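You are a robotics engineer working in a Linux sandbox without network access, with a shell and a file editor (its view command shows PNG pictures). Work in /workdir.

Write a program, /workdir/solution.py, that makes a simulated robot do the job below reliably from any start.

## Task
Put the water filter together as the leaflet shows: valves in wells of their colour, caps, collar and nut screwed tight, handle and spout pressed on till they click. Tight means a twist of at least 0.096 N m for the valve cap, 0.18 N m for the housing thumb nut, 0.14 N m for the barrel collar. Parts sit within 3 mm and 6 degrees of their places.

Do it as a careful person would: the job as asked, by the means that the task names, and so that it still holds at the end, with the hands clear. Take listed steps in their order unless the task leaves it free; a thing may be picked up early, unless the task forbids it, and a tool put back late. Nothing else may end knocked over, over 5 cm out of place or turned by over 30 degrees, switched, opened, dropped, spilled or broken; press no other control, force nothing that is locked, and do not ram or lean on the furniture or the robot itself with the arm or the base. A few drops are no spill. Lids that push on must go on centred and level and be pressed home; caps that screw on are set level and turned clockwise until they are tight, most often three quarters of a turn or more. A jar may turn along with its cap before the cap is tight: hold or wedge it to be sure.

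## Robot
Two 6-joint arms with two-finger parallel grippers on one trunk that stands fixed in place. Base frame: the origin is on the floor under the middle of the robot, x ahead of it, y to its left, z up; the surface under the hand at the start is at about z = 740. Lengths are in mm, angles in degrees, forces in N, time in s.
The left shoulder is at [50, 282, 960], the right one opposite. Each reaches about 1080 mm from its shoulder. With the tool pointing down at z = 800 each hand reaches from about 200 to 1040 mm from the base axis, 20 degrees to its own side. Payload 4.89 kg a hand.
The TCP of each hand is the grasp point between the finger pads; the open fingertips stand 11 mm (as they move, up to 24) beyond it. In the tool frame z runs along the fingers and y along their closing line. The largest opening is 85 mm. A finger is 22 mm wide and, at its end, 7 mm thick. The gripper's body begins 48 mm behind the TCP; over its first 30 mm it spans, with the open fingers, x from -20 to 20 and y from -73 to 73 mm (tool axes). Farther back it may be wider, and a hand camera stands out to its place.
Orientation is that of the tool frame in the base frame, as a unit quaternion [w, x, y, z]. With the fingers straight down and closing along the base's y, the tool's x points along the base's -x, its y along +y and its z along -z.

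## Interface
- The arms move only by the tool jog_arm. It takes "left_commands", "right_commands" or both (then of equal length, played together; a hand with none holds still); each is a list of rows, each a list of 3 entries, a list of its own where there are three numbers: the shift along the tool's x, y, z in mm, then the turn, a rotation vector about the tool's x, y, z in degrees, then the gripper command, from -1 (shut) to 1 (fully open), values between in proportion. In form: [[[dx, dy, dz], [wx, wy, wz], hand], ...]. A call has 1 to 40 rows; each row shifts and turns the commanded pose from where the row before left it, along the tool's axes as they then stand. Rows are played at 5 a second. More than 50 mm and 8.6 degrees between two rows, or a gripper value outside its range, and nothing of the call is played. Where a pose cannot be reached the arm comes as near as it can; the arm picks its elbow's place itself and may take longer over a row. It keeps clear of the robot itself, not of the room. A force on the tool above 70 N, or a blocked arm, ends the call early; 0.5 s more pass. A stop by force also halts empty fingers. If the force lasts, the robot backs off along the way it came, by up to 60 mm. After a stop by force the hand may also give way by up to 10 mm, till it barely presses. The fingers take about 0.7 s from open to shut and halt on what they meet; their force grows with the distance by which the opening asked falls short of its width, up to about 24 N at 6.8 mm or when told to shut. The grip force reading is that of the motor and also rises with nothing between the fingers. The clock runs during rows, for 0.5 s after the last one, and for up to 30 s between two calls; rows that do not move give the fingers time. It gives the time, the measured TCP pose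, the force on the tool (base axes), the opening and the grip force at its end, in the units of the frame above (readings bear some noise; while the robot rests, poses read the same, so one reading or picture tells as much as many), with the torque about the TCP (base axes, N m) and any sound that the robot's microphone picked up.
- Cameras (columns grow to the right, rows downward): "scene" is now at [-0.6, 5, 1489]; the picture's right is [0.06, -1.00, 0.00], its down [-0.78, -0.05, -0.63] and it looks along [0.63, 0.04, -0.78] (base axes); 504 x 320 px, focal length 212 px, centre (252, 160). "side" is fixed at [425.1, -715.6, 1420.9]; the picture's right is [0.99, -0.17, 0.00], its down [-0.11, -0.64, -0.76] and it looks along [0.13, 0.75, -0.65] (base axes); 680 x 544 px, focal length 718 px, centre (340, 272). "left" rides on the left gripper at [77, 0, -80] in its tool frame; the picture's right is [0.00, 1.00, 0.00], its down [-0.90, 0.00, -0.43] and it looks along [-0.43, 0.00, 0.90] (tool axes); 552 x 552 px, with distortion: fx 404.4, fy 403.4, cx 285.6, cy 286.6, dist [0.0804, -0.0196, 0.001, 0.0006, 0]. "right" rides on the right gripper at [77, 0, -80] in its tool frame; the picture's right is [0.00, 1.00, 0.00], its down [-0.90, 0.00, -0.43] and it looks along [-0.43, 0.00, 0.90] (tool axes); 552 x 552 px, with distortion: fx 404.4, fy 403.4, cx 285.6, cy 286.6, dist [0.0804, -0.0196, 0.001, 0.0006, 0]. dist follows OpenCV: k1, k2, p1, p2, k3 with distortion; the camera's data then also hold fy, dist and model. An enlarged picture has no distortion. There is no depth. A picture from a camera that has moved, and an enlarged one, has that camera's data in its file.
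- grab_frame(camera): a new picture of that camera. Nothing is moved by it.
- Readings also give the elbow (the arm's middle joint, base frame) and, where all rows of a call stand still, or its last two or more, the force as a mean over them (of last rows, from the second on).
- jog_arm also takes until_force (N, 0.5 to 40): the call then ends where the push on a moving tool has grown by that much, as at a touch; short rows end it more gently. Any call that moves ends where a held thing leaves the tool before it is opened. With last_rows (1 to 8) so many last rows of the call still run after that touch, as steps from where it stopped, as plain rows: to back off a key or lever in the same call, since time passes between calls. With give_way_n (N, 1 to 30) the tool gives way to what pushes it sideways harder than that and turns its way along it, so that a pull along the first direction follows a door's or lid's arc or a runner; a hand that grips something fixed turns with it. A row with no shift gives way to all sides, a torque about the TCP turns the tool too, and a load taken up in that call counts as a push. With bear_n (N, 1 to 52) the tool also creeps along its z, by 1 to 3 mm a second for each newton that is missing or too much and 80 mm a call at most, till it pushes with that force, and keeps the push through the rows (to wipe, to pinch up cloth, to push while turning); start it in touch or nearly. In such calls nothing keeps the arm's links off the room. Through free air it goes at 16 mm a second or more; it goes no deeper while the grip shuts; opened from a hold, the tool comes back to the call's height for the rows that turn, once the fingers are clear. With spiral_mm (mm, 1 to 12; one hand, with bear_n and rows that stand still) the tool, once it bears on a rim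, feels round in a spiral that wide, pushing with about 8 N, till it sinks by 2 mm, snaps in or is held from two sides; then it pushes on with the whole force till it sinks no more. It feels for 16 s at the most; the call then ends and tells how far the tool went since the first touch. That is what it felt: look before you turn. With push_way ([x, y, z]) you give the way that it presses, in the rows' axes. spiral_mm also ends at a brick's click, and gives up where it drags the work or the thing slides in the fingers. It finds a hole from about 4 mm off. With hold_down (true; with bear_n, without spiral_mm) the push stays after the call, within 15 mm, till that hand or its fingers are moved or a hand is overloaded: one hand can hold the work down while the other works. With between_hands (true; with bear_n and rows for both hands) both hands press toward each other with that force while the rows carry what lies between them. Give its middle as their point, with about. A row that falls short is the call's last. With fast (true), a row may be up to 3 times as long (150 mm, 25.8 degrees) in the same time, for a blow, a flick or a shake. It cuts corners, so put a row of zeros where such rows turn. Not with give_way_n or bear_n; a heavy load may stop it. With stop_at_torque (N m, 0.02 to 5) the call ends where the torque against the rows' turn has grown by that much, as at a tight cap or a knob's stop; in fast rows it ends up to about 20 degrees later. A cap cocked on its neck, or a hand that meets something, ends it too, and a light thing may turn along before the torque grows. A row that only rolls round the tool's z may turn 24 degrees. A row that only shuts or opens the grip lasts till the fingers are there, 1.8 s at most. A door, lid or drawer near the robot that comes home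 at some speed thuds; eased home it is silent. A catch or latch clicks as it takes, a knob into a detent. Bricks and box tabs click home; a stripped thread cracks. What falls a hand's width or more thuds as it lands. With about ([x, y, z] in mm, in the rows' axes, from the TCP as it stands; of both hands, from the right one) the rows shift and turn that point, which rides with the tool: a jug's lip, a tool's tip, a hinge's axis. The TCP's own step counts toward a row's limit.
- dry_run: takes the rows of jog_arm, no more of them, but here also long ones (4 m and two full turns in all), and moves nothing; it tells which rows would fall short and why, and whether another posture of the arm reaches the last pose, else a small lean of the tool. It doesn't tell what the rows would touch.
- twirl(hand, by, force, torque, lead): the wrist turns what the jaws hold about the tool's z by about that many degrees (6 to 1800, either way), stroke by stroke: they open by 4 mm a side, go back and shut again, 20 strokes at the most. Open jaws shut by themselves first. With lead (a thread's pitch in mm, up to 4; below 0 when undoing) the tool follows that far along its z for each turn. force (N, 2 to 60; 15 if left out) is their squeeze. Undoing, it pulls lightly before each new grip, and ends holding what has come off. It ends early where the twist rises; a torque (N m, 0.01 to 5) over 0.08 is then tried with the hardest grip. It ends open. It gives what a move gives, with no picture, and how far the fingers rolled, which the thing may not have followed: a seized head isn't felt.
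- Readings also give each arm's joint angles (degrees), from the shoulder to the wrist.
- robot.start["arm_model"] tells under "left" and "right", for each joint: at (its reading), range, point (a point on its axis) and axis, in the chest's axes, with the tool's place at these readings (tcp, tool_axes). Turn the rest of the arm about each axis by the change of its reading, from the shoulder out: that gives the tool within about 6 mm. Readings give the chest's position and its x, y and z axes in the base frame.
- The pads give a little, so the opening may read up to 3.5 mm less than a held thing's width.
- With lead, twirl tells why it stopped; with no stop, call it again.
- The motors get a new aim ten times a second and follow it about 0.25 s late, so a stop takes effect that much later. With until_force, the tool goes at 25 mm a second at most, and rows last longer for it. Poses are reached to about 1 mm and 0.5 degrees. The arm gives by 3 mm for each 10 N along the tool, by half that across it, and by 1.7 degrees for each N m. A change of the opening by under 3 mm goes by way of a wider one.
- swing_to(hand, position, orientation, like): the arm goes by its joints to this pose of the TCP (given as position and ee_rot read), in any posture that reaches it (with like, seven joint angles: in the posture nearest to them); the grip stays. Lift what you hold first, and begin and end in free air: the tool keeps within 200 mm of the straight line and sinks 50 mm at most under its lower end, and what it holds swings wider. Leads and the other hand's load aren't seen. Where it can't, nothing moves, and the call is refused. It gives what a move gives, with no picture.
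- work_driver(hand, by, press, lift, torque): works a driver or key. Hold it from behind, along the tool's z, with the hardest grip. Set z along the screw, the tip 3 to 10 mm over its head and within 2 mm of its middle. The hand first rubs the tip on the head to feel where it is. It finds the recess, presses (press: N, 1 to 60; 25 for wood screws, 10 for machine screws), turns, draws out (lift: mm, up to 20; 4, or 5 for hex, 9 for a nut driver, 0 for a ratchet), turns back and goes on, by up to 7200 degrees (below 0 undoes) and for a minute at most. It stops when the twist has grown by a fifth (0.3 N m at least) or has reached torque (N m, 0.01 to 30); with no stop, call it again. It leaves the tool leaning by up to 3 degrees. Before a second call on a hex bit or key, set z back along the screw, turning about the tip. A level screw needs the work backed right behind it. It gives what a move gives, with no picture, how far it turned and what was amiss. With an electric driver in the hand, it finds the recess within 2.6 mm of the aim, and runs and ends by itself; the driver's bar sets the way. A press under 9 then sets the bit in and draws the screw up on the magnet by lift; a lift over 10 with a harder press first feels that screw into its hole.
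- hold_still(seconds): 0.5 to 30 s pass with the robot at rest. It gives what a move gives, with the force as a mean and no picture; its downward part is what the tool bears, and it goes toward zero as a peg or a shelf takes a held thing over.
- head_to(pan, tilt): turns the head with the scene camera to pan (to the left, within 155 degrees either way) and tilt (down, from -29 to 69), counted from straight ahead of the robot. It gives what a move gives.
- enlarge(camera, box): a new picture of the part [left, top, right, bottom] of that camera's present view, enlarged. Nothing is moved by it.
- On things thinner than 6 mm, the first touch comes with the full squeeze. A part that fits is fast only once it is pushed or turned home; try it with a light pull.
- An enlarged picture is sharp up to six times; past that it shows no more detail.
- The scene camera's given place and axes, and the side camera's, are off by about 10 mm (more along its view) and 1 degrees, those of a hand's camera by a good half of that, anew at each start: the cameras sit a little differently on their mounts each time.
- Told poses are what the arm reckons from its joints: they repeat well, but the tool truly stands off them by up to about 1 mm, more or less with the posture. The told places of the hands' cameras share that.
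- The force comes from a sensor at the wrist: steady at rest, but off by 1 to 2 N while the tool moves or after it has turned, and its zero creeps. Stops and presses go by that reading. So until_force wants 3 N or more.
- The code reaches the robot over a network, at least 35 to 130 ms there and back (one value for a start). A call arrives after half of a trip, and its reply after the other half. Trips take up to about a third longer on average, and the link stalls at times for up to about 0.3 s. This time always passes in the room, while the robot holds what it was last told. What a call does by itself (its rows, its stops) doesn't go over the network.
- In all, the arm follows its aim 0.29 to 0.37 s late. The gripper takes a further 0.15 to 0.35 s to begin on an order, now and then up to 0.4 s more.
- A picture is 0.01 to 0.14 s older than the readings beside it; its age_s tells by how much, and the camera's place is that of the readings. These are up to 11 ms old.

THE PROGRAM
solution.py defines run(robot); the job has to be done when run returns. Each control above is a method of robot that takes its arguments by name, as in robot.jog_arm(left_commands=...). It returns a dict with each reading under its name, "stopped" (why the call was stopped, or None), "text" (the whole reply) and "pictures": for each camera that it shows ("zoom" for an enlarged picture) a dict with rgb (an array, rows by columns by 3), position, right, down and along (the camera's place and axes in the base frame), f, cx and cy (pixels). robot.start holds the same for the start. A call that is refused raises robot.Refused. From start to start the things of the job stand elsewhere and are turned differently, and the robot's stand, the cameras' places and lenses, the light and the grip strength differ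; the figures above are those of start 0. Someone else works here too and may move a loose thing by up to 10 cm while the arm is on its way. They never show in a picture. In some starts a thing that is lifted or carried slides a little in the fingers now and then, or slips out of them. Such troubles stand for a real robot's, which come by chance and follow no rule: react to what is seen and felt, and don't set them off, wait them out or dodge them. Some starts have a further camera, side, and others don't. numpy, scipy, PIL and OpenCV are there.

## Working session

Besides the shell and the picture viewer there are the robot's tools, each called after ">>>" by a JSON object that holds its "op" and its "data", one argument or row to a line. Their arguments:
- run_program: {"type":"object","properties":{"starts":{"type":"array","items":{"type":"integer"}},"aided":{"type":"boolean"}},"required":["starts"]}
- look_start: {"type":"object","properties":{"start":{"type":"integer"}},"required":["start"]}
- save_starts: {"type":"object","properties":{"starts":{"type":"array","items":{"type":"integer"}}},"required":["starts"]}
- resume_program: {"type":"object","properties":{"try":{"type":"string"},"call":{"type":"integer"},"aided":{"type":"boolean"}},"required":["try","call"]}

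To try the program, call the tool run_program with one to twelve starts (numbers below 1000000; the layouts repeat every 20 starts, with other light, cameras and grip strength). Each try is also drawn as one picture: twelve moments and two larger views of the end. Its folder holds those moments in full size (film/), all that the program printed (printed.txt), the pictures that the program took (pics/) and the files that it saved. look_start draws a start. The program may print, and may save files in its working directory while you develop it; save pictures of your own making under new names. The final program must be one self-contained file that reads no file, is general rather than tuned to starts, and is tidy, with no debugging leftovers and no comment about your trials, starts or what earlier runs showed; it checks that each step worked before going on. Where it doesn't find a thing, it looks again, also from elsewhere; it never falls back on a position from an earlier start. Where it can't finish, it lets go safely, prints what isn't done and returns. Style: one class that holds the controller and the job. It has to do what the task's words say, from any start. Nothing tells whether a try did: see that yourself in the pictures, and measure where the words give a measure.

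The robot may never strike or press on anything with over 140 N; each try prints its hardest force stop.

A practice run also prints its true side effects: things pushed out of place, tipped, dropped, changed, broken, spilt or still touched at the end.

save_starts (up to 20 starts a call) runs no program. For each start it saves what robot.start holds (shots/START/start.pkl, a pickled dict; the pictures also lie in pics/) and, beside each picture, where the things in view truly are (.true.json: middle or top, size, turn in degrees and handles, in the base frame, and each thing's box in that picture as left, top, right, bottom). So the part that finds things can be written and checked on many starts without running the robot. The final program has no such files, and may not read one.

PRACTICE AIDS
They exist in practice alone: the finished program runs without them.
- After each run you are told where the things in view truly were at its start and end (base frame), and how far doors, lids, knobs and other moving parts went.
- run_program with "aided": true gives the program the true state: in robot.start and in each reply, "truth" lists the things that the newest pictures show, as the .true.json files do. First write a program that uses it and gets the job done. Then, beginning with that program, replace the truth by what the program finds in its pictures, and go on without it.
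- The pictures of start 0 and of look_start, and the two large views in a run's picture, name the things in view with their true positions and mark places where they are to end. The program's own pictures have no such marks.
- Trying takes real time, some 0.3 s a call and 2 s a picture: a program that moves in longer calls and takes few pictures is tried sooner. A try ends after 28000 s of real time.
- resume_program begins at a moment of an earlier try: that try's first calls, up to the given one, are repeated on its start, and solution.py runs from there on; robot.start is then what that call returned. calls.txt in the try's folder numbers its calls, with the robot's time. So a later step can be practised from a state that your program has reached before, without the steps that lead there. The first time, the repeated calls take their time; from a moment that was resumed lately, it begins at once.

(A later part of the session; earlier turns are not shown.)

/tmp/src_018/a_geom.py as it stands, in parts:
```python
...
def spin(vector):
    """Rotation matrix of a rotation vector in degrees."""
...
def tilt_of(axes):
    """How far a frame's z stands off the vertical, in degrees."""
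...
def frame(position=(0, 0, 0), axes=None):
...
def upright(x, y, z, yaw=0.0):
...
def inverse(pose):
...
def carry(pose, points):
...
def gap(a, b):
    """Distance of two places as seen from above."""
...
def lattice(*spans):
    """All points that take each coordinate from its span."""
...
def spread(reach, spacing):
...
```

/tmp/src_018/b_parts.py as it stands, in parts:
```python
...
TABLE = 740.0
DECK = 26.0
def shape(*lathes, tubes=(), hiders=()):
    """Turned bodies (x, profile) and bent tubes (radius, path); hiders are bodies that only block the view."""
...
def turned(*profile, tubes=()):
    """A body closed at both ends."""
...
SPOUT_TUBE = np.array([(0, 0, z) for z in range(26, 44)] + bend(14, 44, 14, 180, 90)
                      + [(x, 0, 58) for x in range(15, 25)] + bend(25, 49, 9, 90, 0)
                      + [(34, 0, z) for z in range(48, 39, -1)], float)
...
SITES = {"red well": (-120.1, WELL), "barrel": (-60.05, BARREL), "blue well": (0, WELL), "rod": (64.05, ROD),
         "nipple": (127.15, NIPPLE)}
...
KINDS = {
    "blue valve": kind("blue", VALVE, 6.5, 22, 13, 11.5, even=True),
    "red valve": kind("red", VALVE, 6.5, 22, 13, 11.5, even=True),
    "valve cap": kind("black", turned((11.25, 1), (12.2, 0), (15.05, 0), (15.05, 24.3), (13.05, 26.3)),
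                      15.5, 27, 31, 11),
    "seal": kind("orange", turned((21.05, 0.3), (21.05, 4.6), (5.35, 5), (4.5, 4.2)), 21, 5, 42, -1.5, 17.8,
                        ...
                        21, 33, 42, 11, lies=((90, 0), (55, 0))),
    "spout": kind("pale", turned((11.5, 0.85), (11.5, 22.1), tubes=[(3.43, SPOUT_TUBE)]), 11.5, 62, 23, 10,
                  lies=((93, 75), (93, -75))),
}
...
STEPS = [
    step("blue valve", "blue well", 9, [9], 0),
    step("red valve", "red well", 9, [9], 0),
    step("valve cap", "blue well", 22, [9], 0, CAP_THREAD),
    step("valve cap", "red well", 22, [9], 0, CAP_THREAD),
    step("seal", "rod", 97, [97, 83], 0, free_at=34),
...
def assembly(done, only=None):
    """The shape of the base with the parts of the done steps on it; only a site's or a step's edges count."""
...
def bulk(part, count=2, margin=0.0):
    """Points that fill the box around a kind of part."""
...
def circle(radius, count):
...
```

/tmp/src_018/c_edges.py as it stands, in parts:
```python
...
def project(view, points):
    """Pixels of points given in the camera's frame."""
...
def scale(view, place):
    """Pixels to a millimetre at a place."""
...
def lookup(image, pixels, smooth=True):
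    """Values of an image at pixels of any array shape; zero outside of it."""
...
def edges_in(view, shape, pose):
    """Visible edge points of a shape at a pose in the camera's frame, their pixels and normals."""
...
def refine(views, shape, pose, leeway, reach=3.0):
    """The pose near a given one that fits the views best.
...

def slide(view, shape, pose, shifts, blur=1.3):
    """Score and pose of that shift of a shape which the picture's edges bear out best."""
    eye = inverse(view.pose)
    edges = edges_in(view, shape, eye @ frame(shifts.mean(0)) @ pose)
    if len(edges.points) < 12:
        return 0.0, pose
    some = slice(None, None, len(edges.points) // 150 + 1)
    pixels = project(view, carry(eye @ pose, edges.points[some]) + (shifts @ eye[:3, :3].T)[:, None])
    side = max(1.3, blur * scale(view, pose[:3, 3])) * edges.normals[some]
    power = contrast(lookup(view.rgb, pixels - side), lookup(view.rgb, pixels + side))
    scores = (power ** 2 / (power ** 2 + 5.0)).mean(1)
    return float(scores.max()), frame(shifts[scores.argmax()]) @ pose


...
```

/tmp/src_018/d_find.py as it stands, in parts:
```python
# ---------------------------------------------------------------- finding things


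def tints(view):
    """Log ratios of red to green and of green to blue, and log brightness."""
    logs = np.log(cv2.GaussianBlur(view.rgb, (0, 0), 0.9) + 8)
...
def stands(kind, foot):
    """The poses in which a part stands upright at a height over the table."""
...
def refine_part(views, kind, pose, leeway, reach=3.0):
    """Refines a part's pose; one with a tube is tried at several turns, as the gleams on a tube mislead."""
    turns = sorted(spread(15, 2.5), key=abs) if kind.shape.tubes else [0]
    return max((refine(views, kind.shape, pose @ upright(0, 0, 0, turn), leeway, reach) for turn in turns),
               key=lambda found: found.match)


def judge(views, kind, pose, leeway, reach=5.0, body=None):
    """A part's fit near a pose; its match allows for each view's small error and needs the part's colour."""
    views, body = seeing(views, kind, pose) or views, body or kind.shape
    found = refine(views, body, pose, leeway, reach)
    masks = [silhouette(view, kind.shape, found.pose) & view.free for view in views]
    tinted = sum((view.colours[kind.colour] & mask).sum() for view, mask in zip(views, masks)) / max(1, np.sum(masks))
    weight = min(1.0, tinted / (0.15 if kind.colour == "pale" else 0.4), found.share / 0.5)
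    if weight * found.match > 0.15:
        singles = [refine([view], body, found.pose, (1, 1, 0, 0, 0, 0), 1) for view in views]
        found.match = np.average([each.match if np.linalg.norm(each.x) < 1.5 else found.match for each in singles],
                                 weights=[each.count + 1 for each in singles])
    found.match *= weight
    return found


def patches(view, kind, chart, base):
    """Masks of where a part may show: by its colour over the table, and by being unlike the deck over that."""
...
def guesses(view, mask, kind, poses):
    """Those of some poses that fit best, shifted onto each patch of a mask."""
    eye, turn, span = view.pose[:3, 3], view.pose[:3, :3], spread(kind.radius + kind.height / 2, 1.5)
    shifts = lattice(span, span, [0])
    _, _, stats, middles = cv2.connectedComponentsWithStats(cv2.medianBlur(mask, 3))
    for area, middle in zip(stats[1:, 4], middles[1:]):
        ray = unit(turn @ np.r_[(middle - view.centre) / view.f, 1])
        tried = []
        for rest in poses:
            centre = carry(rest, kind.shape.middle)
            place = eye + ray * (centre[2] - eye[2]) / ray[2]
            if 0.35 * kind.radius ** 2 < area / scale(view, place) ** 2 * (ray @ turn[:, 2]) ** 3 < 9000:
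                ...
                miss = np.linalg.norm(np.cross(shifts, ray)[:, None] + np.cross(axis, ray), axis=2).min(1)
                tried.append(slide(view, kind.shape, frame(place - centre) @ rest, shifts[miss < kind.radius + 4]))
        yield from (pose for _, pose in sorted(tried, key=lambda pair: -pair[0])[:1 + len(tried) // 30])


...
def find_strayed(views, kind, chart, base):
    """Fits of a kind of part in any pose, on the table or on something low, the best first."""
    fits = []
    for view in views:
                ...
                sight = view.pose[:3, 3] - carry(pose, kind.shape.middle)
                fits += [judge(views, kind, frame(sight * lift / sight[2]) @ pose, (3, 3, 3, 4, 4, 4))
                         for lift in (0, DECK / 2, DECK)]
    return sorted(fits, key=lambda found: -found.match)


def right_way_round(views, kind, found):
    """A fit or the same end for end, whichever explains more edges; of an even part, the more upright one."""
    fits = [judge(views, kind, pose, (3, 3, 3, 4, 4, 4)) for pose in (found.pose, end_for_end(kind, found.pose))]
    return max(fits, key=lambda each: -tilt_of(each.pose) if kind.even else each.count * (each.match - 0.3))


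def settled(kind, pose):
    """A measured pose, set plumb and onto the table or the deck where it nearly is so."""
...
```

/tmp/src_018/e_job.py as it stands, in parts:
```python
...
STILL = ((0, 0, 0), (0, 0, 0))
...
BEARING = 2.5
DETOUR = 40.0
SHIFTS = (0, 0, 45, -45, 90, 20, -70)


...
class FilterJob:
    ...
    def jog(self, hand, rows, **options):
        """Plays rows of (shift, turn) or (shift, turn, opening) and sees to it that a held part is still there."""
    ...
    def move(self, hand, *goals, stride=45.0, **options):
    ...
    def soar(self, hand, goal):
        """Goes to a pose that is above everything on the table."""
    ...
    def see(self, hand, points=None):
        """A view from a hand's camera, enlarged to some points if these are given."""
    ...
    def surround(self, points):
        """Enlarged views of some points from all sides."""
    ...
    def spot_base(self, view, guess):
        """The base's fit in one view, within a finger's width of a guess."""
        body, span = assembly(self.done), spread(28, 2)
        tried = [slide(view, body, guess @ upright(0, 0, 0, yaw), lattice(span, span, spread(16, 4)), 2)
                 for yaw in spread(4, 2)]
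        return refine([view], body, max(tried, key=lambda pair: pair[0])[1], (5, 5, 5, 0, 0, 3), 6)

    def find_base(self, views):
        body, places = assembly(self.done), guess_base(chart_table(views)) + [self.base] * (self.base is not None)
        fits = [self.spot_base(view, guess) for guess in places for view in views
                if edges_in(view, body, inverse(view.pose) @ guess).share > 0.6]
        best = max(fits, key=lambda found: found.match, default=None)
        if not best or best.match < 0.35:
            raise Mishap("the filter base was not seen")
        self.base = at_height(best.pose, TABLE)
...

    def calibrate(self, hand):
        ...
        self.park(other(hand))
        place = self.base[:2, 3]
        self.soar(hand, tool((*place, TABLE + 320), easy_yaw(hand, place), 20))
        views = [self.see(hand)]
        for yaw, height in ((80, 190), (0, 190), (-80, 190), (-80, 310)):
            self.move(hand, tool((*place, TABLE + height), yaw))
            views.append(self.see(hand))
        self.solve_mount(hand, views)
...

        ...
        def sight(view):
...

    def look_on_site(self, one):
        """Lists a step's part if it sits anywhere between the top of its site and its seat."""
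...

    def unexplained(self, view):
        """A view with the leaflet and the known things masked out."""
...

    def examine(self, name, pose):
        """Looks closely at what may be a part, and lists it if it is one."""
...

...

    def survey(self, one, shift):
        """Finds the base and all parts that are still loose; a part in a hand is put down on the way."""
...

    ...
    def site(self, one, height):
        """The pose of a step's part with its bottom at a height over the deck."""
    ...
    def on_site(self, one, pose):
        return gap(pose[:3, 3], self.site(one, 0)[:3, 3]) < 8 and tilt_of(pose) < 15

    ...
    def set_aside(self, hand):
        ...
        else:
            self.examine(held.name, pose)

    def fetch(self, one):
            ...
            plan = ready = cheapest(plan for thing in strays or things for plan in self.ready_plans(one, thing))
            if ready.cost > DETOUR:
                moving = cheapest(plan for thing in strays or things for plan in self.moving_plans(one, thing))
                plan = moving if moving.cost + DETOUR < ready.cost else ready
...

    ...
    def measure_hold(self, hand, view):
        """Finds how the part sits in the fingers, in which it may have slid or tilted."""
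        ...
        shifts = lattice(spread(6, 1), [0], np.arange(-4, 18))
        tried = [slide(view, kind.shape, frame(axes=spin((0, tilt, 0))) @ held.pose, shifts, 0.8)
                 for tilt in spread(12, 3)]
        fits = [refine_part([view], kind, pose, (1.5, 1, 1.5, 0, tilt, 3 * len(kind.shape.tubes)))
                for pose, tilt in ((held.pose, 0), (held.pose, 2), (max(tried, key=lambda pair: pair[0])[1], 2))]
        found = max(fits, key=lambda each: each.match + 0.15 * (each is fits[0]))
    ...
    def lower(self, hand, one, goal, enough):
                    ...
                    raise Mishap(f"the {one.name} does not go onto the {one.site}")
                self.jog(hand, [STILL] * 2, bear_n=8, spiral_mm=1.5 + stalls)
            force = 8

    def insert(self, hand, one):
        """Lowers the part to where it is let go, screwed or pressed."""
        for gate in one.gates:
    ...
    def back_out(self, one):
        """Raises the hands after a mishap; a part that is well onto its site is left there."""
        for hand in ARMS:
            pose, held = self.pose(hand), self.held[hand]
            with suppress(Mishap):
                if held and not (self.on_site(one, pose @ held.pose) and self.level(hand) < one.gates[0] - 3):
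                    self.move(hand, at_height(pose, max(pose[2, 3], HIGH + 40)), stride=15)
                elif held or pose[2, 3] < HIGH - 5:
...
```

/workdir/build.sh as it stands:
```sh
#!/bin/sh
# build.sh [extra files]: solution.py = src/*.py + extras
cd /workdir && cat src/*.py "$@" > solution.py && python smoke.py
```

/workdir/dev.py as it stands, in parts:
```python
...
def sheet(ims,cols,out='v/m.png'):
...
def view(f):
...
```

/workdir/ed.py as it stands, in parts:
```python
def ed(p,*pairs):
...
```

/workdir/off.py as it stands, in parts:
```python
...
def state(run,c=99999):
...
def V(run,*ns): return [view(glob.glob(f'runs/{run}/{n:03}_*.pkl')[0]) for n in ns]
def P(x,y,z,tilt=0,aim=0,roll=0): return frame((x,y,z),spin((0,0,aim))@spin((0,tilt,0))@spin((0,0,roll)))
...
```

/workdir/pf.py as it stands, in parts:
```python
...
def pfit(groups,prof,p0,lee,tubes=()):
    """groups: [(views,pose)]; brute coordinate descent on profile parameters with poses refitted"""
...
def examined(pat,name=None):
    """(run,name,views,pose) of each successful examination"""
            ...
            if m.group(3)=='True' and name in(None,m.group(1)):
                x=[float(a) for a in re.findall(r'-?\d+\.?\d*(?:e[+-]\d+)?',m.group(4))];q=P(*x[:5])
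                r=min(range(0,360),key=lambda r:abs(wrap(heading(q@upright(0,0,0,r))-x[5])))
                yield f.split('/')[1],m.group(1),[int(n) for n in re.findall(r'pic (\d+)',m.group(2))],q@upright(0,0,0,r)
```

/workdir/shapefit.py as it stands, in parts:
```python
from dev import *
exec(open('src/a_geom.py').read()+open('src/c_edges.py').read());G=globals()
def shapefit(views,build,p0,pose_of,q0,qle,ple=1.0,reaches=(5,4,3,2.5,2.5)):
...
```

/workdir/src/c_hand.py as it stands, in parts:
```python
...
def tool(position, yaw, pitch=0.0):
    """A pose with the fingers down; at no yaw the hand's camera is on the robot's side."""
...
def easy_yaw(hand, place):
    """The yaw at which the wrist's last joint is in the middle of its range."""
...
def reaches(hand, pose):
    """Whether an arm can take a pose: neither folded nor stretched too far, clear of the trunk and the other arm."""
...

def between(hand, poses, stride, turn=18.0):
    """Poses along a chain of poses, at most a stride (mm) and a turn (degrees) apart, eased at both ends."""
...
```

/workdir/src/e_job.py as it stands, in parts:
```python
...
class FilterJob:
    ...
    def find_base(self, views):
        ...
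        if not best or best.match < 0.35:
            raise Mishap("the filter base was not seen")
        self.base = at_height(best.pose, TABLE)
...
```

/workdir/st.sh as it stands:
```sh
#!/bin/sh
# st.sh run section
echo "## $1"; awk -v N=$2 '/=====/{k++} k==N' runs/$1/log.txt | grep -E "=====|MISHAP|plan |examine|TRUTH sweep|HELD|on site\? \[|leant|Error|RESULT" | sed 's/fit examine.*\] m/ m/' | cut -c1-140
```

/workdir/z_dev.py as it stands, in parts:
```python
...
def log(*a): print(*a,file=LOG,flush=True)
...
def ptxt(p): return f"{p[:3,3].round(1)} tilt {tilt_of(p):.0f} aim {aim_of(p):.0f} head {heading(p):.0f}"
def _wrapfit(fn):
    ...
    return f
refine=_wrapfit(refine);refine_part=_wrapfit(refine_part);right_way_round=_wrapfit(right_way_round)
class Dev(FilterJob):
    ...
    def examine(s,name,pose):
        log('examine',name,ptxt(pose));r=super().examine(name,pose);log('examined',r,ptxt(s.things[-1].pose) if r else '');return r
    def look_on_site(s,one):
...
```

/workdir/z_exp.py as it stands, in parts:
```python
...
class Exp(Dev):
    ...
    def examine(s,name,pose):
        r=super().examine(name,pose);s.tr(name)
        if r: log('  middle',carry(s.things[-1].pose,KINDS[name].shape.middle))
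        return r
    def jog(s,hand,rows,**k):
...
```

```bash
cd /workdir && ./st.sh 018_start12 1 | grep -v "^   m" | sed -n '5,16p'; ./st.sh 018_start13 14 | grep -v "^   m"| sed -n '4,9p'; ./st.sh 018_start16 4 | sed -n '4,6p'; ./st.sh 018_start16 5 | grep -v "^   m\|seal"| sed -n '4,20p' | grep -v False; cat > /tmp/t9.py <<'E'
import sys;sys.path.insert(0,'/workdir')
from pf import *
def pics(run,sec,key,n):
    L=open(f'runs/{run}/log.txt').read().split('=====')[sec];a=L.index(key,L.index('slipped'));ns=[int(x) for x in re.findall(r'pic (\d+)',L[a:])[:n]];print(run,ns);return V(run,*ns)
raw=lambda v:(255*(cv2.resize(v.rgb,(250,250))/255)**.75).astype(np.uint8)
ims=[]
v=pics('018_start12',1,'examine spout',6);ims+=[raw(v[0]),raw(v[2]),raw(v[5])]
v=pics('018_start13',14,'TRUTH sweep',4);ims+=[raw(v[0]),raw(v[1]),raw(v[2])]
v=pics('018_start16',4,'TRUTH sweep',4);ims+=[raw(v[0]),raw(v[1]),raw(v[2])]
v=pics('018_start16',5,'examine spout',6);ims+=[raw(v[0]),raw(v[2]),raw(v[5])]
sheet(ims,6)
E
python /tmp/t9.py
```

```text
MISHAP the spout slipped out of the fingers
TRUTH sweep {(460.0, -48.0, 756.0, 32.0, 118)}
examine spout [463.2 -77.8 771. ] tilt 102 aim 120 head 28
examined False 
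examine spout [457.8 -21.1 758.8] tilt 90 aim -111 head -21
examined False 
examine spout [511.7 -82.3 766.8] tilt 91 aim -48 head 42
examined True [464.4 -81.6 771.7] tilt 103 aim 112 head -154
plan right spout [464.4 -81.6 771.7] tilt 103 aim 112 head -154 cost 25.5 open 23 lean 53 w 6.86
MISHAP the spout is no longer where it was
TRUTH sweep {(460.0, -48.0, 756.0, 32.0, 118)}
examine spout [464.2 -83.4 755.9] tilt 95 aim 119 head 28
MISHAP the spout slipped out of the fingers
TRUTH sweep {(638.0, -128.0, 766.0, 130.0, 147)}
examine spout [ 832.6 -331.2  740. ] tilt 2 aim -118 head -173
examined False 
examine spout [ 642.9 -141.3  800.9] tilt 178 aim -54 head 177
examined False 
MISHAP the seal slipped out of the fingers
TRUTH sweep {(501.0, 17.0, 861.0, 50.0, 90), (508.0, 16.0, 768.0, 36.0, 180)}
MISHAP no seal was found within reach
MISHAP the spout slipped out of the fingers
TRUTH sweep {(471.0, -54.0, 758.0, 0.0, 104)}
examine spout [453.9 -27.2 768.1] tilt 92 aim -72 head 18
examined True [454.8 -23.7 757.2] tilt 102 aim -75 head 16
plan right spout [454.8 -23.7 757.2] tilt 102 aim -75 head 16 cost 83.5 open 31 lean 51 w 23.0
MISHAP the right hand did not get to its place (stopped in row 10 (right hand): the force on the tool changed by as much as was asked; the c
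TRUTH sweep {(471.0, -54.0, 758.0, 0.0, 104)}
examine spout [730.2 251.9 753.1] tilt 11 aim -124 head 15
examined True [741.1 227.5 769.6] tilt 104 aim 179 head -99
plan left spout [741.1 227.5 769.6] tilt 104 aim 179 head -99 cost 30.8 open 39 lean 14 w 23.0
MISHAP the spout is no longer where it was
TRUTH sweep {(471.0, -54.0, 758.0, 0.0, 104)}
examine spout [453.7 -25.4 762.2] tilt 90 aim -82 head 8
examined True [454.7 -24.2 756.3] tilt 103 aim -74 head 15
plan right spout [454.7 -24.2 756.3] tilt 103 aim -74 head 15 cost 136.8 open 39 lean 46 w 23.0
MISHAP the right hand did not get to its place (stopped in row 10 (right hand): the force on the tool changed by as much as was asked; the c
018_start12 [32, 33, 34, 35, 36, 37]
018_start13 [350, 351, 352, 353]
018_start16 [90, 91, 92, 93]
018_start16 [132, 133, 134, 135, 136, 137]
```

View /workdir/v/m.png

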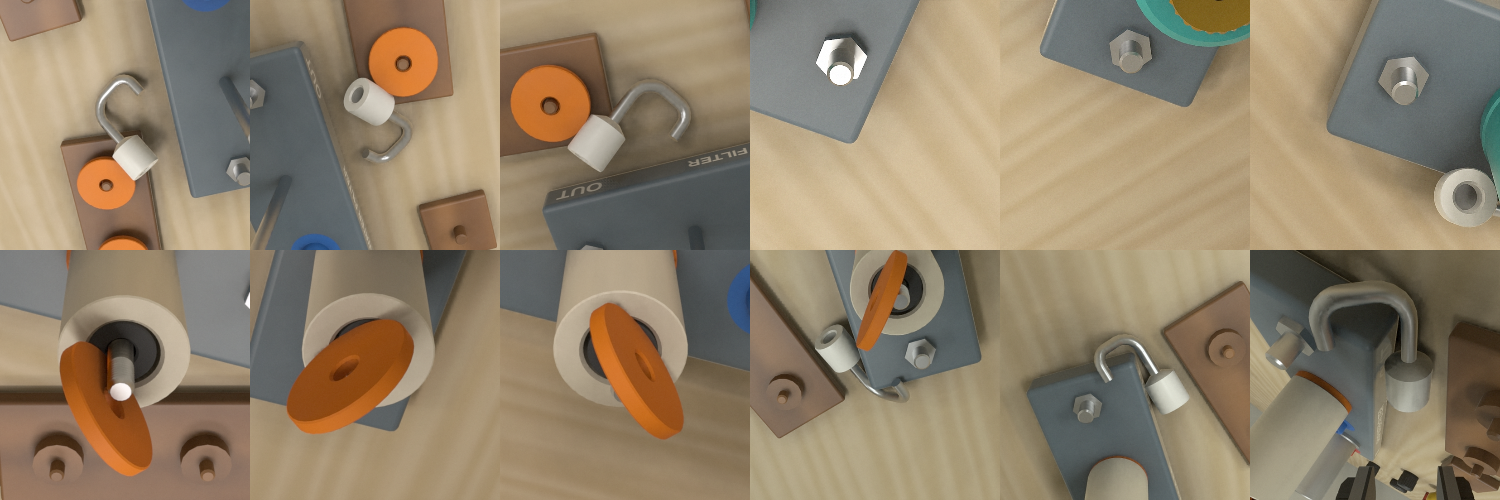

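```bash
cd /workdir && python - <<'E'
from ed import ed
ed('c_hand.py','''def between(hand, poses, stride, turn=18.0):''','''def within_reach(hand, pose):
    """A pose, shifted level by as little as is needed for an arm to take it with some room to spare."""
    spare = [frame(shift) for shift in circle(20, 4)]
    poses = (frame(shift) @ pose for shift in sorted(lattice(spread(160, 20), spread(160, 20), [0]), key=np.linalg.norm))
    return next((each for each in poses if all(reaches(hand, shift @ each) for shift in spare)), pose)


def between(hand, poses, stride, turn=18.0):''')
ed('c_edges.py','''def slide(view, shape, pose, shifts, blur=1.3):
    """Score and pose of that shift of a shape which the picture's edges bear out best."""
    eye = inverse(view.pose)
    edges = edges_in(view, shape, eye @ frame(shifts.mean(0)) @ pose)
    if len(edges.points) < 12:
        return 0.0, pose
''','''def support(view, shape, pose, shifts, blur):
    """How well a picture's edges bear out a shape at each of some shifts."""
    eye = inverse(view.pose)
    edges = edges_in(view, shape, eye @ frame(shifts.mean(0)) @ pose)
    if len(edges.points) < 12:
        return np.zeros(len(shifts))
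''','''    scores = (power ** 2 / (power ** 2 + 5.0)).mean(1)
    return float(scores.max()), frame(shifts[scores.argmax()]) @ pose
''','''    return (power ** 2 / (power ** 2 + 5.0)).mean(1)


def slide(views, shape, pose, shifts, blur=1.3):
    """That shift of a shape which the views bear out best."""
    scores = sum(support(view, shape, pose, shifts, blur) for view in views)
    return Bag(match=scores.max(), pose=frame(shifts[scores.argmax()]) @ pose)


def ranked(fits):
    """Fits with the best first."""
    return sorted(fits, key=lambda found: -found.match)


def best_of(fits):
    return max(fits, key=lambda found: found.match, default=Bag(match=0.0))
''')
ed('d_find.py','''    return max((refine(views, kind.shape, pose @ upright(0, 0, 0, turn), leeway, reach) for turn in turns),
               key=lambda found: found.match)
''','''    return best_of(refine(views, kind.shape, pose @ upright(0, 0, 0, turn), leeway, reach) for turn in turns)
''','''slide(view, kind.shape, frame(place - centre) @ rest, shifts[miss < kind.radius + 4]))
        yield from (pose for _, pose in sorted(tried, key=lambda pair: -pair[0])[:1 + len(tried) // 30])
''','''slide([view], kind.shape, frame(place - centre) @ rest, shifts[miss < kind.radius + 4]))
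        yield from (each.pose for each in ranked(tried)[:1 + len(tried) // 30])
''','''    """Fits of a kind of part in any pose, on the table or on something low, the best first."""''',
'''    """Fits of a kind of part that stands or lies on the table or on something low, the best first."""''',
'''frame(sight * lift / sight[2]) @ pose, (3, 3, 3, 4, 4, 4))
                         for lift in (0, DECK / 2, DECK)]
    return sorted(fits, key=lambda found: -found.match)
''','''frame(sight * lift / sight[2]) @ pose) for lift in (0, DECK / 2, DECK)]
    return ranked(fits)


def meeting_place(views, kind, chart, base, near):
    """The place near a given one where the views agree best on a lump of a part's colour."""
    places = near + lattice(*[spread(45, 3)] * 3)
    places = places[places[:, 2] > TABLE]
    votes = sum(lookup(cv2.GaussianBlur(np.float32(sum(patches(view, kind, chart, base))), (0, 0),
                                        0.5 * kind.radius * scale(view, near)),
                       project(view, carry(inverse(view.pose), places))) for view in views)
    return places[votes.argmax()]


def find_propped(views, kind, place):
    """The best fit of a part that leans any way, with its thick end near a place."""
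    body, shifts = shape(*kind.shape.lathes), lattice(*[spread(8, 2)] * 3)
    thick = frame((0, 0, -np.mean([z for r, z in body.lathes[0][1] if r > 0.9 * kind.radius])))
    tried = [slide(views, body, frame(place, spin((0, 0, aim)) @ spin((0, tilt, 0))) @ thick, shifts)
             for tilt in range(0, 91 if kind.even else 181, 15)
             for aim in np.linspace(0, 360, 1 + int(25 * np.sin(np.radians(tilt))), endpoint=False)]
    fits = []
    for each in ranked(tried)[:10]:
        pose = refine(views, body, each.pose, LOOSE).pose
        rolled = [slide(views, kind.shape, pose @ roll, np.zeros((1, 3)), 2) for roll in stands(kind, -TABLE)]
        fits.append(judge(views, kind, best_of(rolled).pose))
    return best_of(fits)
''','''def judge(views, kind, pose, leeway, reach=5.0, body=None):''','''def judge(views, kind, pose, leeway=LOOSE, reach=5.0, body=None):''',
'''judge(views, kind, pose, (3, 3, 3, 4, 4, 4)) for pose in (found''','''judge(views, kind, pose) for pose in (found''',
'''# ---------------------------------------------------------------- finding things

''','''# ---------------------------------------------------------------- finding things

LOOSE = (3, 3, 3, 4, 4, 4)

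''')
ed('e_job.py','''slide(view, body, guess @''','''slide([view], body, guess @''','''max(tried, key=lambda pair: pair[0])[1], (5, 5, 5''','''best_of(tried).pose, (5, 5, 5''',
'''        fits = [self.spot_base(view, guess) for guess in places for view in views
                if edges_in(view, body, inverse(view.pose) @ guess).share > 0.6]
        best = max(fits, key=lambda found: found.match, default=None)
        if not best or best.match < 0.35:
''','''        best = best_of(self.spot_base(view, guess) for guess in places for view in views
                       if edges_in(view, body, inverse(view.pose) @ guess).share > 0.6)
        if best.match < 0.35:
''','''        self.soar(hand, tool((*place, TABLE + 320), easy_yaw(hand, place), 20))
''','''        self.soar(hand, within_reach(hand, tool((*place, TABLE + 320), easy_yaw(hand, place), 20)))
''','''            self.move(hand, tool((*place, TABLE + height), yaw))
''','''            self.move(hand, within_reach(hand, tool((*place, TABLE + height), yaw)))
''','''slide(view, kind.shape, frame(axes=spin((0, tilt, 0)))''','''slide([view], kind.shape, frame(axes=spin((0, tilt, 0)))''',
'''(max(tried, key=lambda pair: pair[0])[1], 2))]''','''(best_of(tried).pose, 2))]''',
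'''                self.jog(hand, [STILL] * 2, bear_n=8, spiral_mm=1.5 + stalls)
''','''                self.jog(hand, [STILL] * 2, bear_n=8, spiral_mm=1.5 + stalls)
                if self.level(hand) > max(enough, before - 3):
                    points = carry(self.pose(hand) @ self.held[hand].pose, bulk(one.kind, margin=12))
                    self.measure_hold(hand, self.see(hand, points))
''','''            if ready.cost > DETOUR:
''','''            if ready.cost > DETOUR and not any(self.on_site(one, thing.pose) for thing in things):
''','''                if held and not (self.on_site(one, pose @ held.pose) and self.level(hand) < one.gates[0] - 3):
''','''                if held and not (self.on_site(one, pose @ held.pose) and self.level(hand) < caught):
''','''        """Raises the hands after a mishap; a part that is well onto its site is left there."""
''','''        """Raises the hands after a mishap; a part that is well onto its site, or may be fast on it, is left there."""
        caught = one.top + 5 if one.thread or one.snaps else one.gates[0] - 3
''','''< 8 and tilt_of(pose) < 15''','''< 8 and tilt_of(pose) < 12''')
s=open('src/e_job.py').read()
a=s.index('    def look_on_site');b=s.index('    def unexplained');c=s.index('    def examine');d=s.index('    def survey')
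s=s[:a]+s[b:c]+'''    def note(self, name, found):
        """Lists a part if its fit is good enough."""
        if found.match > 0.4:
            self.things.append(Bag(name=name, pose=settled(KINDS[name], found.pose)))

    def make_out(self, views, kind, pose):
        """The best fit of a loose part in close views of where it is thought to be."""
        views = [self.unexplained(view) for view in views]
        if not views:
            return best_of([])
        best = best_of([judge(views, kind, pose), *find_strayed(views, kind, self.chart, self.base)])
        if best.match < SURE + 0.1:
            place = meeting_place(views, kind, self.chart, self.base, carry(pose, kind.shape.middle))
            best = best_of([best, find_propped(views, kind, place)])
        return Bag(match=best.match, pose=right_way_round(views, kind, best).pose)

    def examine(self, name, pose):
        return self.make_out(self.surround(carry(pose, bulk(KINDS[name], margin=25))), KINDS[name], pose)

    def look_on_site(self, one):
        """Lists a step's part if it sits anywhere between the top of its site and its seat, or leans there."""
        kind, fits = one.kind, []
        views = self.surround(np.vstack([carry(self.site(one, level), bulk(kind, margin=15))
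                                         for level in (one.seat, one.top)]))
        for level in np.arange(one.seat, one.top + 3, 3) if views else []:
            body = Bag(**{**vars(kind.shape), "hiders": [
                (x - SITES[one.site][0], [(r, z - DECK - level) for r, z in profile])
                for x, profile in assembly(self.done).lathes]})
            fits.append(judge(views, kind, self.site(one, level), (1.5, 1.5, 2, 3, 3, 3), 3, body))
        if best_of(fits).match < SURE:
            loose = self.make_out(views, kind, self.site(one, (one.seat + one.top) / 2))
            fits += [loose] * int(loose.match > SURE)
        self.note(one.name, best_of(fits))

    def search(self, views, name):
        """Looks for a part that has been moved or has fallen, among what the known things do not explain."""
        kind, places, fits = KINDS[name], [], []
        for found in find_strayed([self.unexplained(view) for view in views], kind, self.chart, self.base):
            middle = carry(found.pose, kind.shape.middle)
            if found.match < 0.2 or len(fits) == 3 or best_of(fits).match > SURE:
                break
            if all(gap(middle, place) > 30 for place in places):
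                places.append(middle)
                fits.append(self.examine(name, found.pose))
        self.note(name, best_of(fits))

'''+s[d:]
s=s.replace('''            self.examine(held.name, pose)
''','''            self.note(held.name, self.examine(held.name, pose))
''').replace('DETOUR = 40.0\n','DETOUR = 40.0\nSURE = 0.55\n')
open('src/e_job.py','w').write(s)
ed('/workdir/z_dev.py',"log('examined',r,ptxt(s.things[-1].pose) if r else '');return r","log('examined',r.match>.4,ptxt(r.pose) if r.match else '','m %.2f'%r.match);return r",";right_way_round=_wrapfit(right_way_round)","")
ed('/workdir/z_exp.py',"        if r: log('  middle',carry(s.things[-1].pose,KINDS[name].shape.middle))\n","")
E
./build.sh; cat > /tmp/t9.py <<'E'
import sys;sys.path.insert(0,'/workdir')
from pf import *
E=list(examined('01[578]_*','spout'));G=[]
for r,n,ns,q in E:
    vs=V(r,*ns);m=judge(vs,KINDS[n],q).match
    if m>.6 and len(G)<8: G.append((vs,q));print(r,round(tilt_of(q)),round(m,2),end='|')
prof=lambda p:[(p[0],p[4]),(p[1],p[4]),(p[1],22.1),(p[2],p[3])]
p,poses=pfit(G,prof,[6,11.5,4,26,.5],[1.2,.4,1,2,1],tubes=KINDS['spout'].shape.tubes)
print([round(refine(g[0],KINDS['spout'].shape,q,(1,1,0,0,0,0)).match,2) for g,q in zip(G,poses)])
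E
python /tmp/t9.py
```

```text
reached first move
017_start0 0 0.84|017_start3 0 0.86|017_start7 87 0.61|[ 6.34 11.53  3.48 26.14  0.5 ] [0.65, 0.56, 0.59]
[0.7, 0.58, 0.53]
```

```bash
cd /workdir && python - <<'E'
from ed import ed
ed('b_parts.py','''turned((11.5, 0.85), (11.5, 22.1), tubes=[(3.43, SPOUT_TUBE)]), 11.5, 62, 23, 10,
                  lies''','''turned((6.3, 0.85), (11.5, 0.85), (11.5, 22.1), tubes=[(3.43, SPOUT_TUBE)]),
                  11.5, 62, 23, 10, lies''')
E
./build.sh; cat > /tmp/t10.py <<'E'
import sys;sys.path.insert(0,'/workdir')
from pf import *
C=[];seen=set()
for f in sorted(glob.glob('runs/01[78]_*/log.txt')):
    s=open(f).read();s=s[:s.find('base was not seen')];run=f.split('/')[1]
    for m in re.finditer(r'^examine ([a-z ]+) (\[.*?)$(.*?)^examined (\w+)',s,re.S|re.M):
        x=[float(a) for a in re.findall(r'-?\d+\.?\d*(?:e[+-]\d+)?',m.group(2))];ns=[int(n) for n in re.findall(r'pic (\d+)',m.group(3))]
        key=(run,m.group(1),round(x[0]/30),round(x[1]/30))
        if ns and key not in seen:
            seen.add(key);done=[]
            for a,b,c in re.findall(r'===== (.*?) (blue well|red well|rod|barrel|nipple)\n.*?RESULT .*? (\w+)\n',s[:m.start()],re.S):
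                if c=='True': done.append([o for o in STEPS if o.name==a and o.site==b and not any(o is d for d in done)][0])
            C.append((run,m.group(1),P(*x[:5]),ns,m.group(4),done))
C=[c for c in C if c[1]=='spout' or c[4]=='False']+[('018_start16','seal',P(508,16,852),[90,91,92,93],'x',STEPS[4:7])]
for run,name,q,ns,was,done in C[int(sys.argv[1])::2]:
    vs=V(run,*ns);j=state(run,0);j.base=vs[0].base;j.things=[Bag(**t) for t in vs[0].things];j.done=done;k=KINDS[name]
    t=time.process_time();f=j.make_out(vs,k,q)
    T=[(round(gap(t['centre'],carry(f.pose,bulk(k).mean(0)))),t['tilt']) for v in vs for t in v.truth if t['name']==name]
    print(run[2:],ns[0],name[-6:],was[0],'%.2f'%f.match,round(tilt_of(f.pose)),min(T,default=None),'%.0fs'%(time.process_time()-t),flush=True)
E
(python /tmp/t10.py 0 > /tmp/o0 2>&1 & python /tmp/t10.py 1 > /tmp/o1 2>&1; wait; cat /tmp/o0 /tmp/o1 | sort)
```

```text
reached first move
7_start0 80 spout T 0.84 0 (1, 0) 17s
7_start2 155 spout T 0.67 91 (1, 92) 13s
7_start2 161 spout T 0.63 91 (1, 92) 25s
7_start3 40 spout T 0.86 0 (1, 0) 26s
7_start4 136 spout T 0.60 90 (1, 92) 23s
7_start5 93 seal F 0.87 37 (1, 37) 14s
7_start7 32 spout F 0.35 88 (294, 86) 18s
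7_start7 36 spout T 0.58 85 (1, 86) 27s
7_start7 54 spout T 0.62 87 (1, 87) 23s
8_start12 32 spout F 0.62 116 (1, 118) 25s
8_start12 36 spout F 0.60 117 (0, 118) 23s
8_start12 40 spout T 0.38 101 (27, 118) 26s
8_start12 82 spout F 0.31 83 (345, 118) 8s
8_start13 354 spout F 0.58 76 (269, 147) 11s
8_start13 358 spout F 0.71 147 (1, 147) 31s
8_start13 362 spout F 0.00 88 (230, 147) 9s
8_start13 385 spout F 0.56 81 (269, 147) 11s
8_start16 132 spout T 0.57 106 (1, 104) 23s
8_start16 150 spout T 0.26 75 (422, 104) 7s
8_start16 90 seal x 0.35 86 (79, 90) 10s
```

```bash
cd /workdir && ls && wc -l src/* && cat build.sh && cat src/a_geom.py src/b_parts.py
```

```text
ba.py
brief.py
build.sh
cmpmodel.py
col.py
crop.py
det.py
dev.py
ed.py
gm.py
lib0.py
main.py
mech.py
mechlib.py
mont.py
off.py
pf.py
pics
q.py
runs
sec.sh
sf2.py
shapefit.py
shots
smoke.py
solution.py
src
st.sh
start0
stats.py
story.sh
tight.py
v
x5.npy
x5b.npy
z_dev.py
z_exp.py
z_exp2.py
z_ids.py
   86 src/a_geom.py
  157 src/b_parts.py
  221 src/c_edges.py
  197 src/c_hand.py
  217 src/d_find.py
  725 src/e_job.py
 1603 total
#!/bin/sh
# build.sh [extra files]: solution.py = src/*.py + extras
cd /workdir && cat src/*.py "$@" > solution.py && python smoke.py
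from contextlib import suppress
from functools import cache
from types import SimpleNamespace as Bag

import cv2
import numpy as np
from scipy.ndimage import median_filter
from scipy.spatial.transform import Rotation

# ---------------------------------------------------------------- geometry


def spin(vector):
    """Rotation matrix of a rotation vector in degrees."""
    return cv2.Rodrigues(np.radians(np.array(vector, float)))[0]


def turn_of(axes):
    """Rotation vector in degrees of a rotation matrix."""
    return np.degrees(Rotation.from_matrix(axes).as_rotvec())


def heading(axes):
    return float(np.degrees(np.arctan2(axes[1, 0], axes[0, 0])))


def tilt_of(axes):
    """How far a frame's z stands off the vertical, in degrees."""
    return float(np.degrees(np.arccos(np.clip(axes[2, 2], -1, 1))))


def aim_of(axes):
    """The heading toward which a frame's z is tilted."""
    return float(np.degrees(np.arctan2(axes[1, 2], axes[0, 2])))


def frame(position=(0, 0, 0), axes=None):
    pose = np.eye(4)
    pose[:3, 3] = position
    if axes is not None:
        pose[:3, :3] = axes
    return pose


def upright(x, y, z, yaw=0.0):
    return frame((x, y, z), spin((0, 0, yaw)))


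def at_height(pose, z):
    return frame((*pose[:2, 3], z), pose[:3, :3])


def raised(pose, by):
    return frame((0, 0, by)) @ pose


def inverse(pose):
    return frame(-pose[:3, :3].T @ pose[:3, 3], pose[:3, :3].T)


def carry(pose, points):
    return np.asarray(points, float) @ pose[:3, :3].T + pose[:3, 3]


def unit(vectors):
    return vectors / (np.linalg.norm(vectors, axis=-1, keepdims=True) + 1e-12)


def wrap(angle):
    return (angle + 180.0) % 360.0 - 180.0


def gap(a, b):
    """Distance of two places as seen from above."""
    return float(np.hypot(a[0] - b[0], a[1] - b[1]))


def lattice(*spans):
    """All points that take each coordinate from its span."""
    return np.stack(np.meshgrid(*spans, indexing="ij"), -1).reshape(-1, len(spans)).astype(float)


def spread(reach, spacing):
    return np.arange(-(reach // spacing), reach // spacing + 1) * spacing


# ---------------------------------------------------------------- the things of the job
# Lengths in mm. A turned body is a profile of (radius, height) pairs; the filter base's frame has
# its origin on the table under the blue well and its x toward the outlet.

TABLE = 740.0
DECK = 26.0


def shape(*lathes, tubes=(), hiders=()):
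    """Turned bodies (x, profile) and bent tubes (radius, path); hiders are bodies that only block the view."""
    corners = np.array([(x, 0, z) for x, profile in lathes for _, z in profile])
    return Bag(lathes=list(lathes), tubes=list(tubes), hiders=list(hiders),
               middle=(corners.min(0) + corners.max(0)) / 2)


def turned(*profile, tubes=()):
    """A body closed at both ends."""
    return shape((0, [(0, profile[0][1]), *profile, (0, profile[-1][1])]), tubes=tubes)


def bend(x, z, radius, first, last):
    return [(x + radius * np.cos(a), 0, z + radius * np.sin(a)) for a in np.radians(np.linspace(first, last, 16))]


SPOUT_TUBE = np.array([(0, 0, z) for z in range(26, 44)] + bend(14, 44, 14, 180, 90)
                      + [(x, 0, 58) for x in range(15, 25)] + bend(25, 49, 9, 90, 0)
                      + [(34, 0, z) for z in range(48, 39, -1)], float)
WELL = [(18.6, 25.6), (10.45, 25.6), (10.45, 35), (6.9, 34.9), (6.9, 25.6)]
BARREL = [(22.15, 29.5), (19, 29.5), (19, 99.6), (18.1, 100.6), (14.85, 100.6), (13.2, 99), (0, 99)]
ROD = [(3.95, 25.6), (3.95, 121.6), (2.9, 122.9), (0, 122.9)]
NIPPLE = [(5, 29.6), (5, 42.4), (4.2, 43.4), (0, 43.4)]
PLATE = lattice((-143, 147.5), (-37.5, 37.5), (0, DECK))
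INLET = lattice((-162, -143), (-6, 6), (7, 19))
SITES = {"red well": (-120.1, WELL), "barrel": (-60.05, BARREL), "blue well": (0, WELL), "rod": (64.05, ROD),
         "nipple": (127.15, NIPPLE)}


def kind(colour, body, radius, height, width, hold, foot=0.0, lies=((90, 0),), even=False):
    """A kind of part.

    Width is what the fingers span, hold the fingertips' height on the part and foot its stand's height.
    Lies are the tilts, each with a turn about its own axis, at which it rests on its side.
    An even part is the same at both ends.
    """
    return Bag(colour=colour, shape=body, radius=radius, height=height, width=width, hold=hold, foot=foot, lies=lies,
               even=even)


VALVE = turned((6.45, 0.8), (6.45, 21.1), (5.5, 22))
KINDS = {
    "blue valve": kind("blue", VALVE, 6.5, 22, 13, 11.5, even=True),
    "red valve": kind("red", VALVE, 6.5, 22, 13, 11.5, even=True),
    "valve cap": kind("black", turned((11.25, 1), (12.2, 0), (15.05, 0), (15.05, 24.3), (13.05, 26.3)),
                      15.5, 27, 31, 11),
    "seal": kind("orange", turned((21.05, 0.3), (21.05, 4.6), (5.35, 5), (4.5, 4.2)), 21, 5, 42, -1.5, 17.8,
                 even=True),
    "carbon core": kind("black", turned((4.5, 0.5), (10.95, 0), (10.95, 69.3), (4.5, 68.8)), 11, 69.5, 22, 42,
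                        even=True),
    "ceramic element": kind("pale", turned((11.65, 1), (12.95, 0), (21, 0), (21, 69.6), (12.95, 70), (11.65, 69)),
                            21, 70, 42, 42, even=True),
    "filter housing": kind("teal", turned((23, 0), (26.7, 0), (26.7, 4.7), (25.95, 5.2), (25.95, 80.2), (22.95, 83.7),
                                          (4.3, 83.7)), 26.7, 84, 52, 54),
    "housing thumb nut": kind("yellow", turned((14.5, 4.3), (14.5, 13.9), (14.03, 14.9), (4.3, 14.9)),
                              15, 15, 30, 5.5),
    "piston": kind("pale", turned((13, 1), (13, 15.3), (6, 15.7), (6, 110.8), (4.45, 112.2)), 13, 112, 12, 84, 10,
                   lies=((94, 0),)),
    "barrel collar": kind("black", turned((20, 0), (23.8, 0), (24.05, 15), (22, 17), (6.6, 17)), 24.5, 17, 49, 3),
    "pump handle": kind("yellow", turned((7.5, 0), (12, 0), (12, 11), (21, 15.8), (21, 25), (17, 31.1)),
                        21, 33, 42, 11, lies=((90, 0), (55, 0))),
    "spout": kind("pale", turned((6.3, 0.85), (11.5, 0.85), (11.5, 22.1), tubes=[(3.43, SPOUT_TUBE)]),
                  11.5, 62, 23, 10, lies=((93, 75), (93, -75))),
}


def step(name, site, top, gates, seat, thread=None, snaps=False, free_at=None):
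    """A step of the leaflet, with heights of the part's bottom over the deck.

    The part clears its site above top, meets a narrow mouth at each gate and ends at its seat.
    With free_at the hand can bring it no lower, and it slides the rest of the way.
    """
    return Bag(name=name, kind=KINDS[name], site=site, top=top, gates=gates, seat=seat, thread=thread, snaps=snaps,
               free_at=free_at)


CAP_THREAD = Bag(pitch=2.0, turns=3, tight=0.096)
NUT_THREAD = Bag(pitch=1.5, turns=6, tight=0.18)
COLLAR_THREAD = Bag(pitch=3.0, turns=3, tight=0.14)
STEPS = [
    step("blue valve", "blue well", 9, [9], 0),
    step("red valve", "red well", 9, [9], 0),
    step("valve cap", "blue well", 22, [9], 0, CAP_THREAD),
    step("valve cap", "red well", 22, [9], 0, CAP_THREAD),
    step("seal", "rod", 97, [97, 83], 0, free_at=34),
    step("carbon core", "rod", 97, [97], 5),
    step("ceramic element", "rod", 97, [74.5], 5),
    step("seal", "rod", 97, [97, 83], 75, free_at=78),
    step("filter housing", "rod", 97, [17, 3.5], 0),
    step("housing thumb nut", "rod", 97, [97], 84, NUT_THREAD),
    step("piston", "barrel", 75, [75], 0),
    step("barrel collar", "barrel", 112, [99, 75], 65, COLLAR_THREAD),
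    step("pump handle", "barrel", 112, [112], 98, snaps=True),
    step("spout", "nipple", 17.5, [17.5], 4, snaps=True),
]


def assembly(done, only=None):
    """The shape of the base with the parts of the done steps on it; only a site's or a step's edges count."""
    bodies = [(site, None, lathe) for site, lathe in SITES.items()]
    for one in done:
        profile = [(r, z + DECK + one.seat) for r, z in one.kind.shape.lathes[0][1]]
        bodies.append((one.site, one, (SITES[one.site][0], profile)))
    counts = [only is None or only is one or only == site for site, one, _ in bodies]
    return shape(*[body[2] for body, count in zip(bodies, counts) if count],
                 hiders=[body[2] for body, count in zip(bodies, counts) if not count])


def bulk(part, count=2, margin=0.0):
    """Points that fill the box around a kind of part."""
    reach = max([part.radius] + [radius + path[:, 0].max() for radius, path in part.shape.tubes])
    spans = (-part.radius, reach), (-part.radius, part.radius), (0, part.height)
    return lattice(*(np.linspace(low - margin, high + margin, count) for low, high in spans))


def rings(body):
    """Middles and radii of circles that follow each other along a shape."""
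    found = [(x, 0, z, r) for x, profile in body.lathes for a, b in zip(profile, profile[1:])
             for r, z in np.linspace(a, b, 2 + int(abs(b[1] - a[1]) / 10))]
    found = np.array(found + [(*point, r) for r, path in body.tubes for point in path])
    return found[:, :3], found[:, 3]


def circle(radius, count):
    angles = np.linspace(0, 2 * np.pi, count, endpoint=False)
    return radius * np.c_[np.cos(angles), np.sin(angles), 0 * angles]


def skin(body):
    """Points all over a shape."""
    return np.vstack([middle + circle(radius, 16) for middle, radius in zip(*rings(body))])


def extent(part, pose):
    """The heights of the lowest and of the highest point of a kind of part at a pose."""
    middles, radii = rings(part.shape)
    heights, sag = carry(pose, middles)[:, 2], radii * np.hypot(*pose[:2, 2])
    ends = carry(pose, [(0, 0, 0), (0, 0, part.height)])[:, 2]
    return min(*(heights - sag), *ends), max(*(heights + sag), *ends)


def end_for_end(part, pose):
    return pose @ frame(part.shape.middle, DOWN) @ frame(-part.shape.middle)


def on_table(part, pose):
    return raised(pose, TABLE - extent(part, pose)[0])
```

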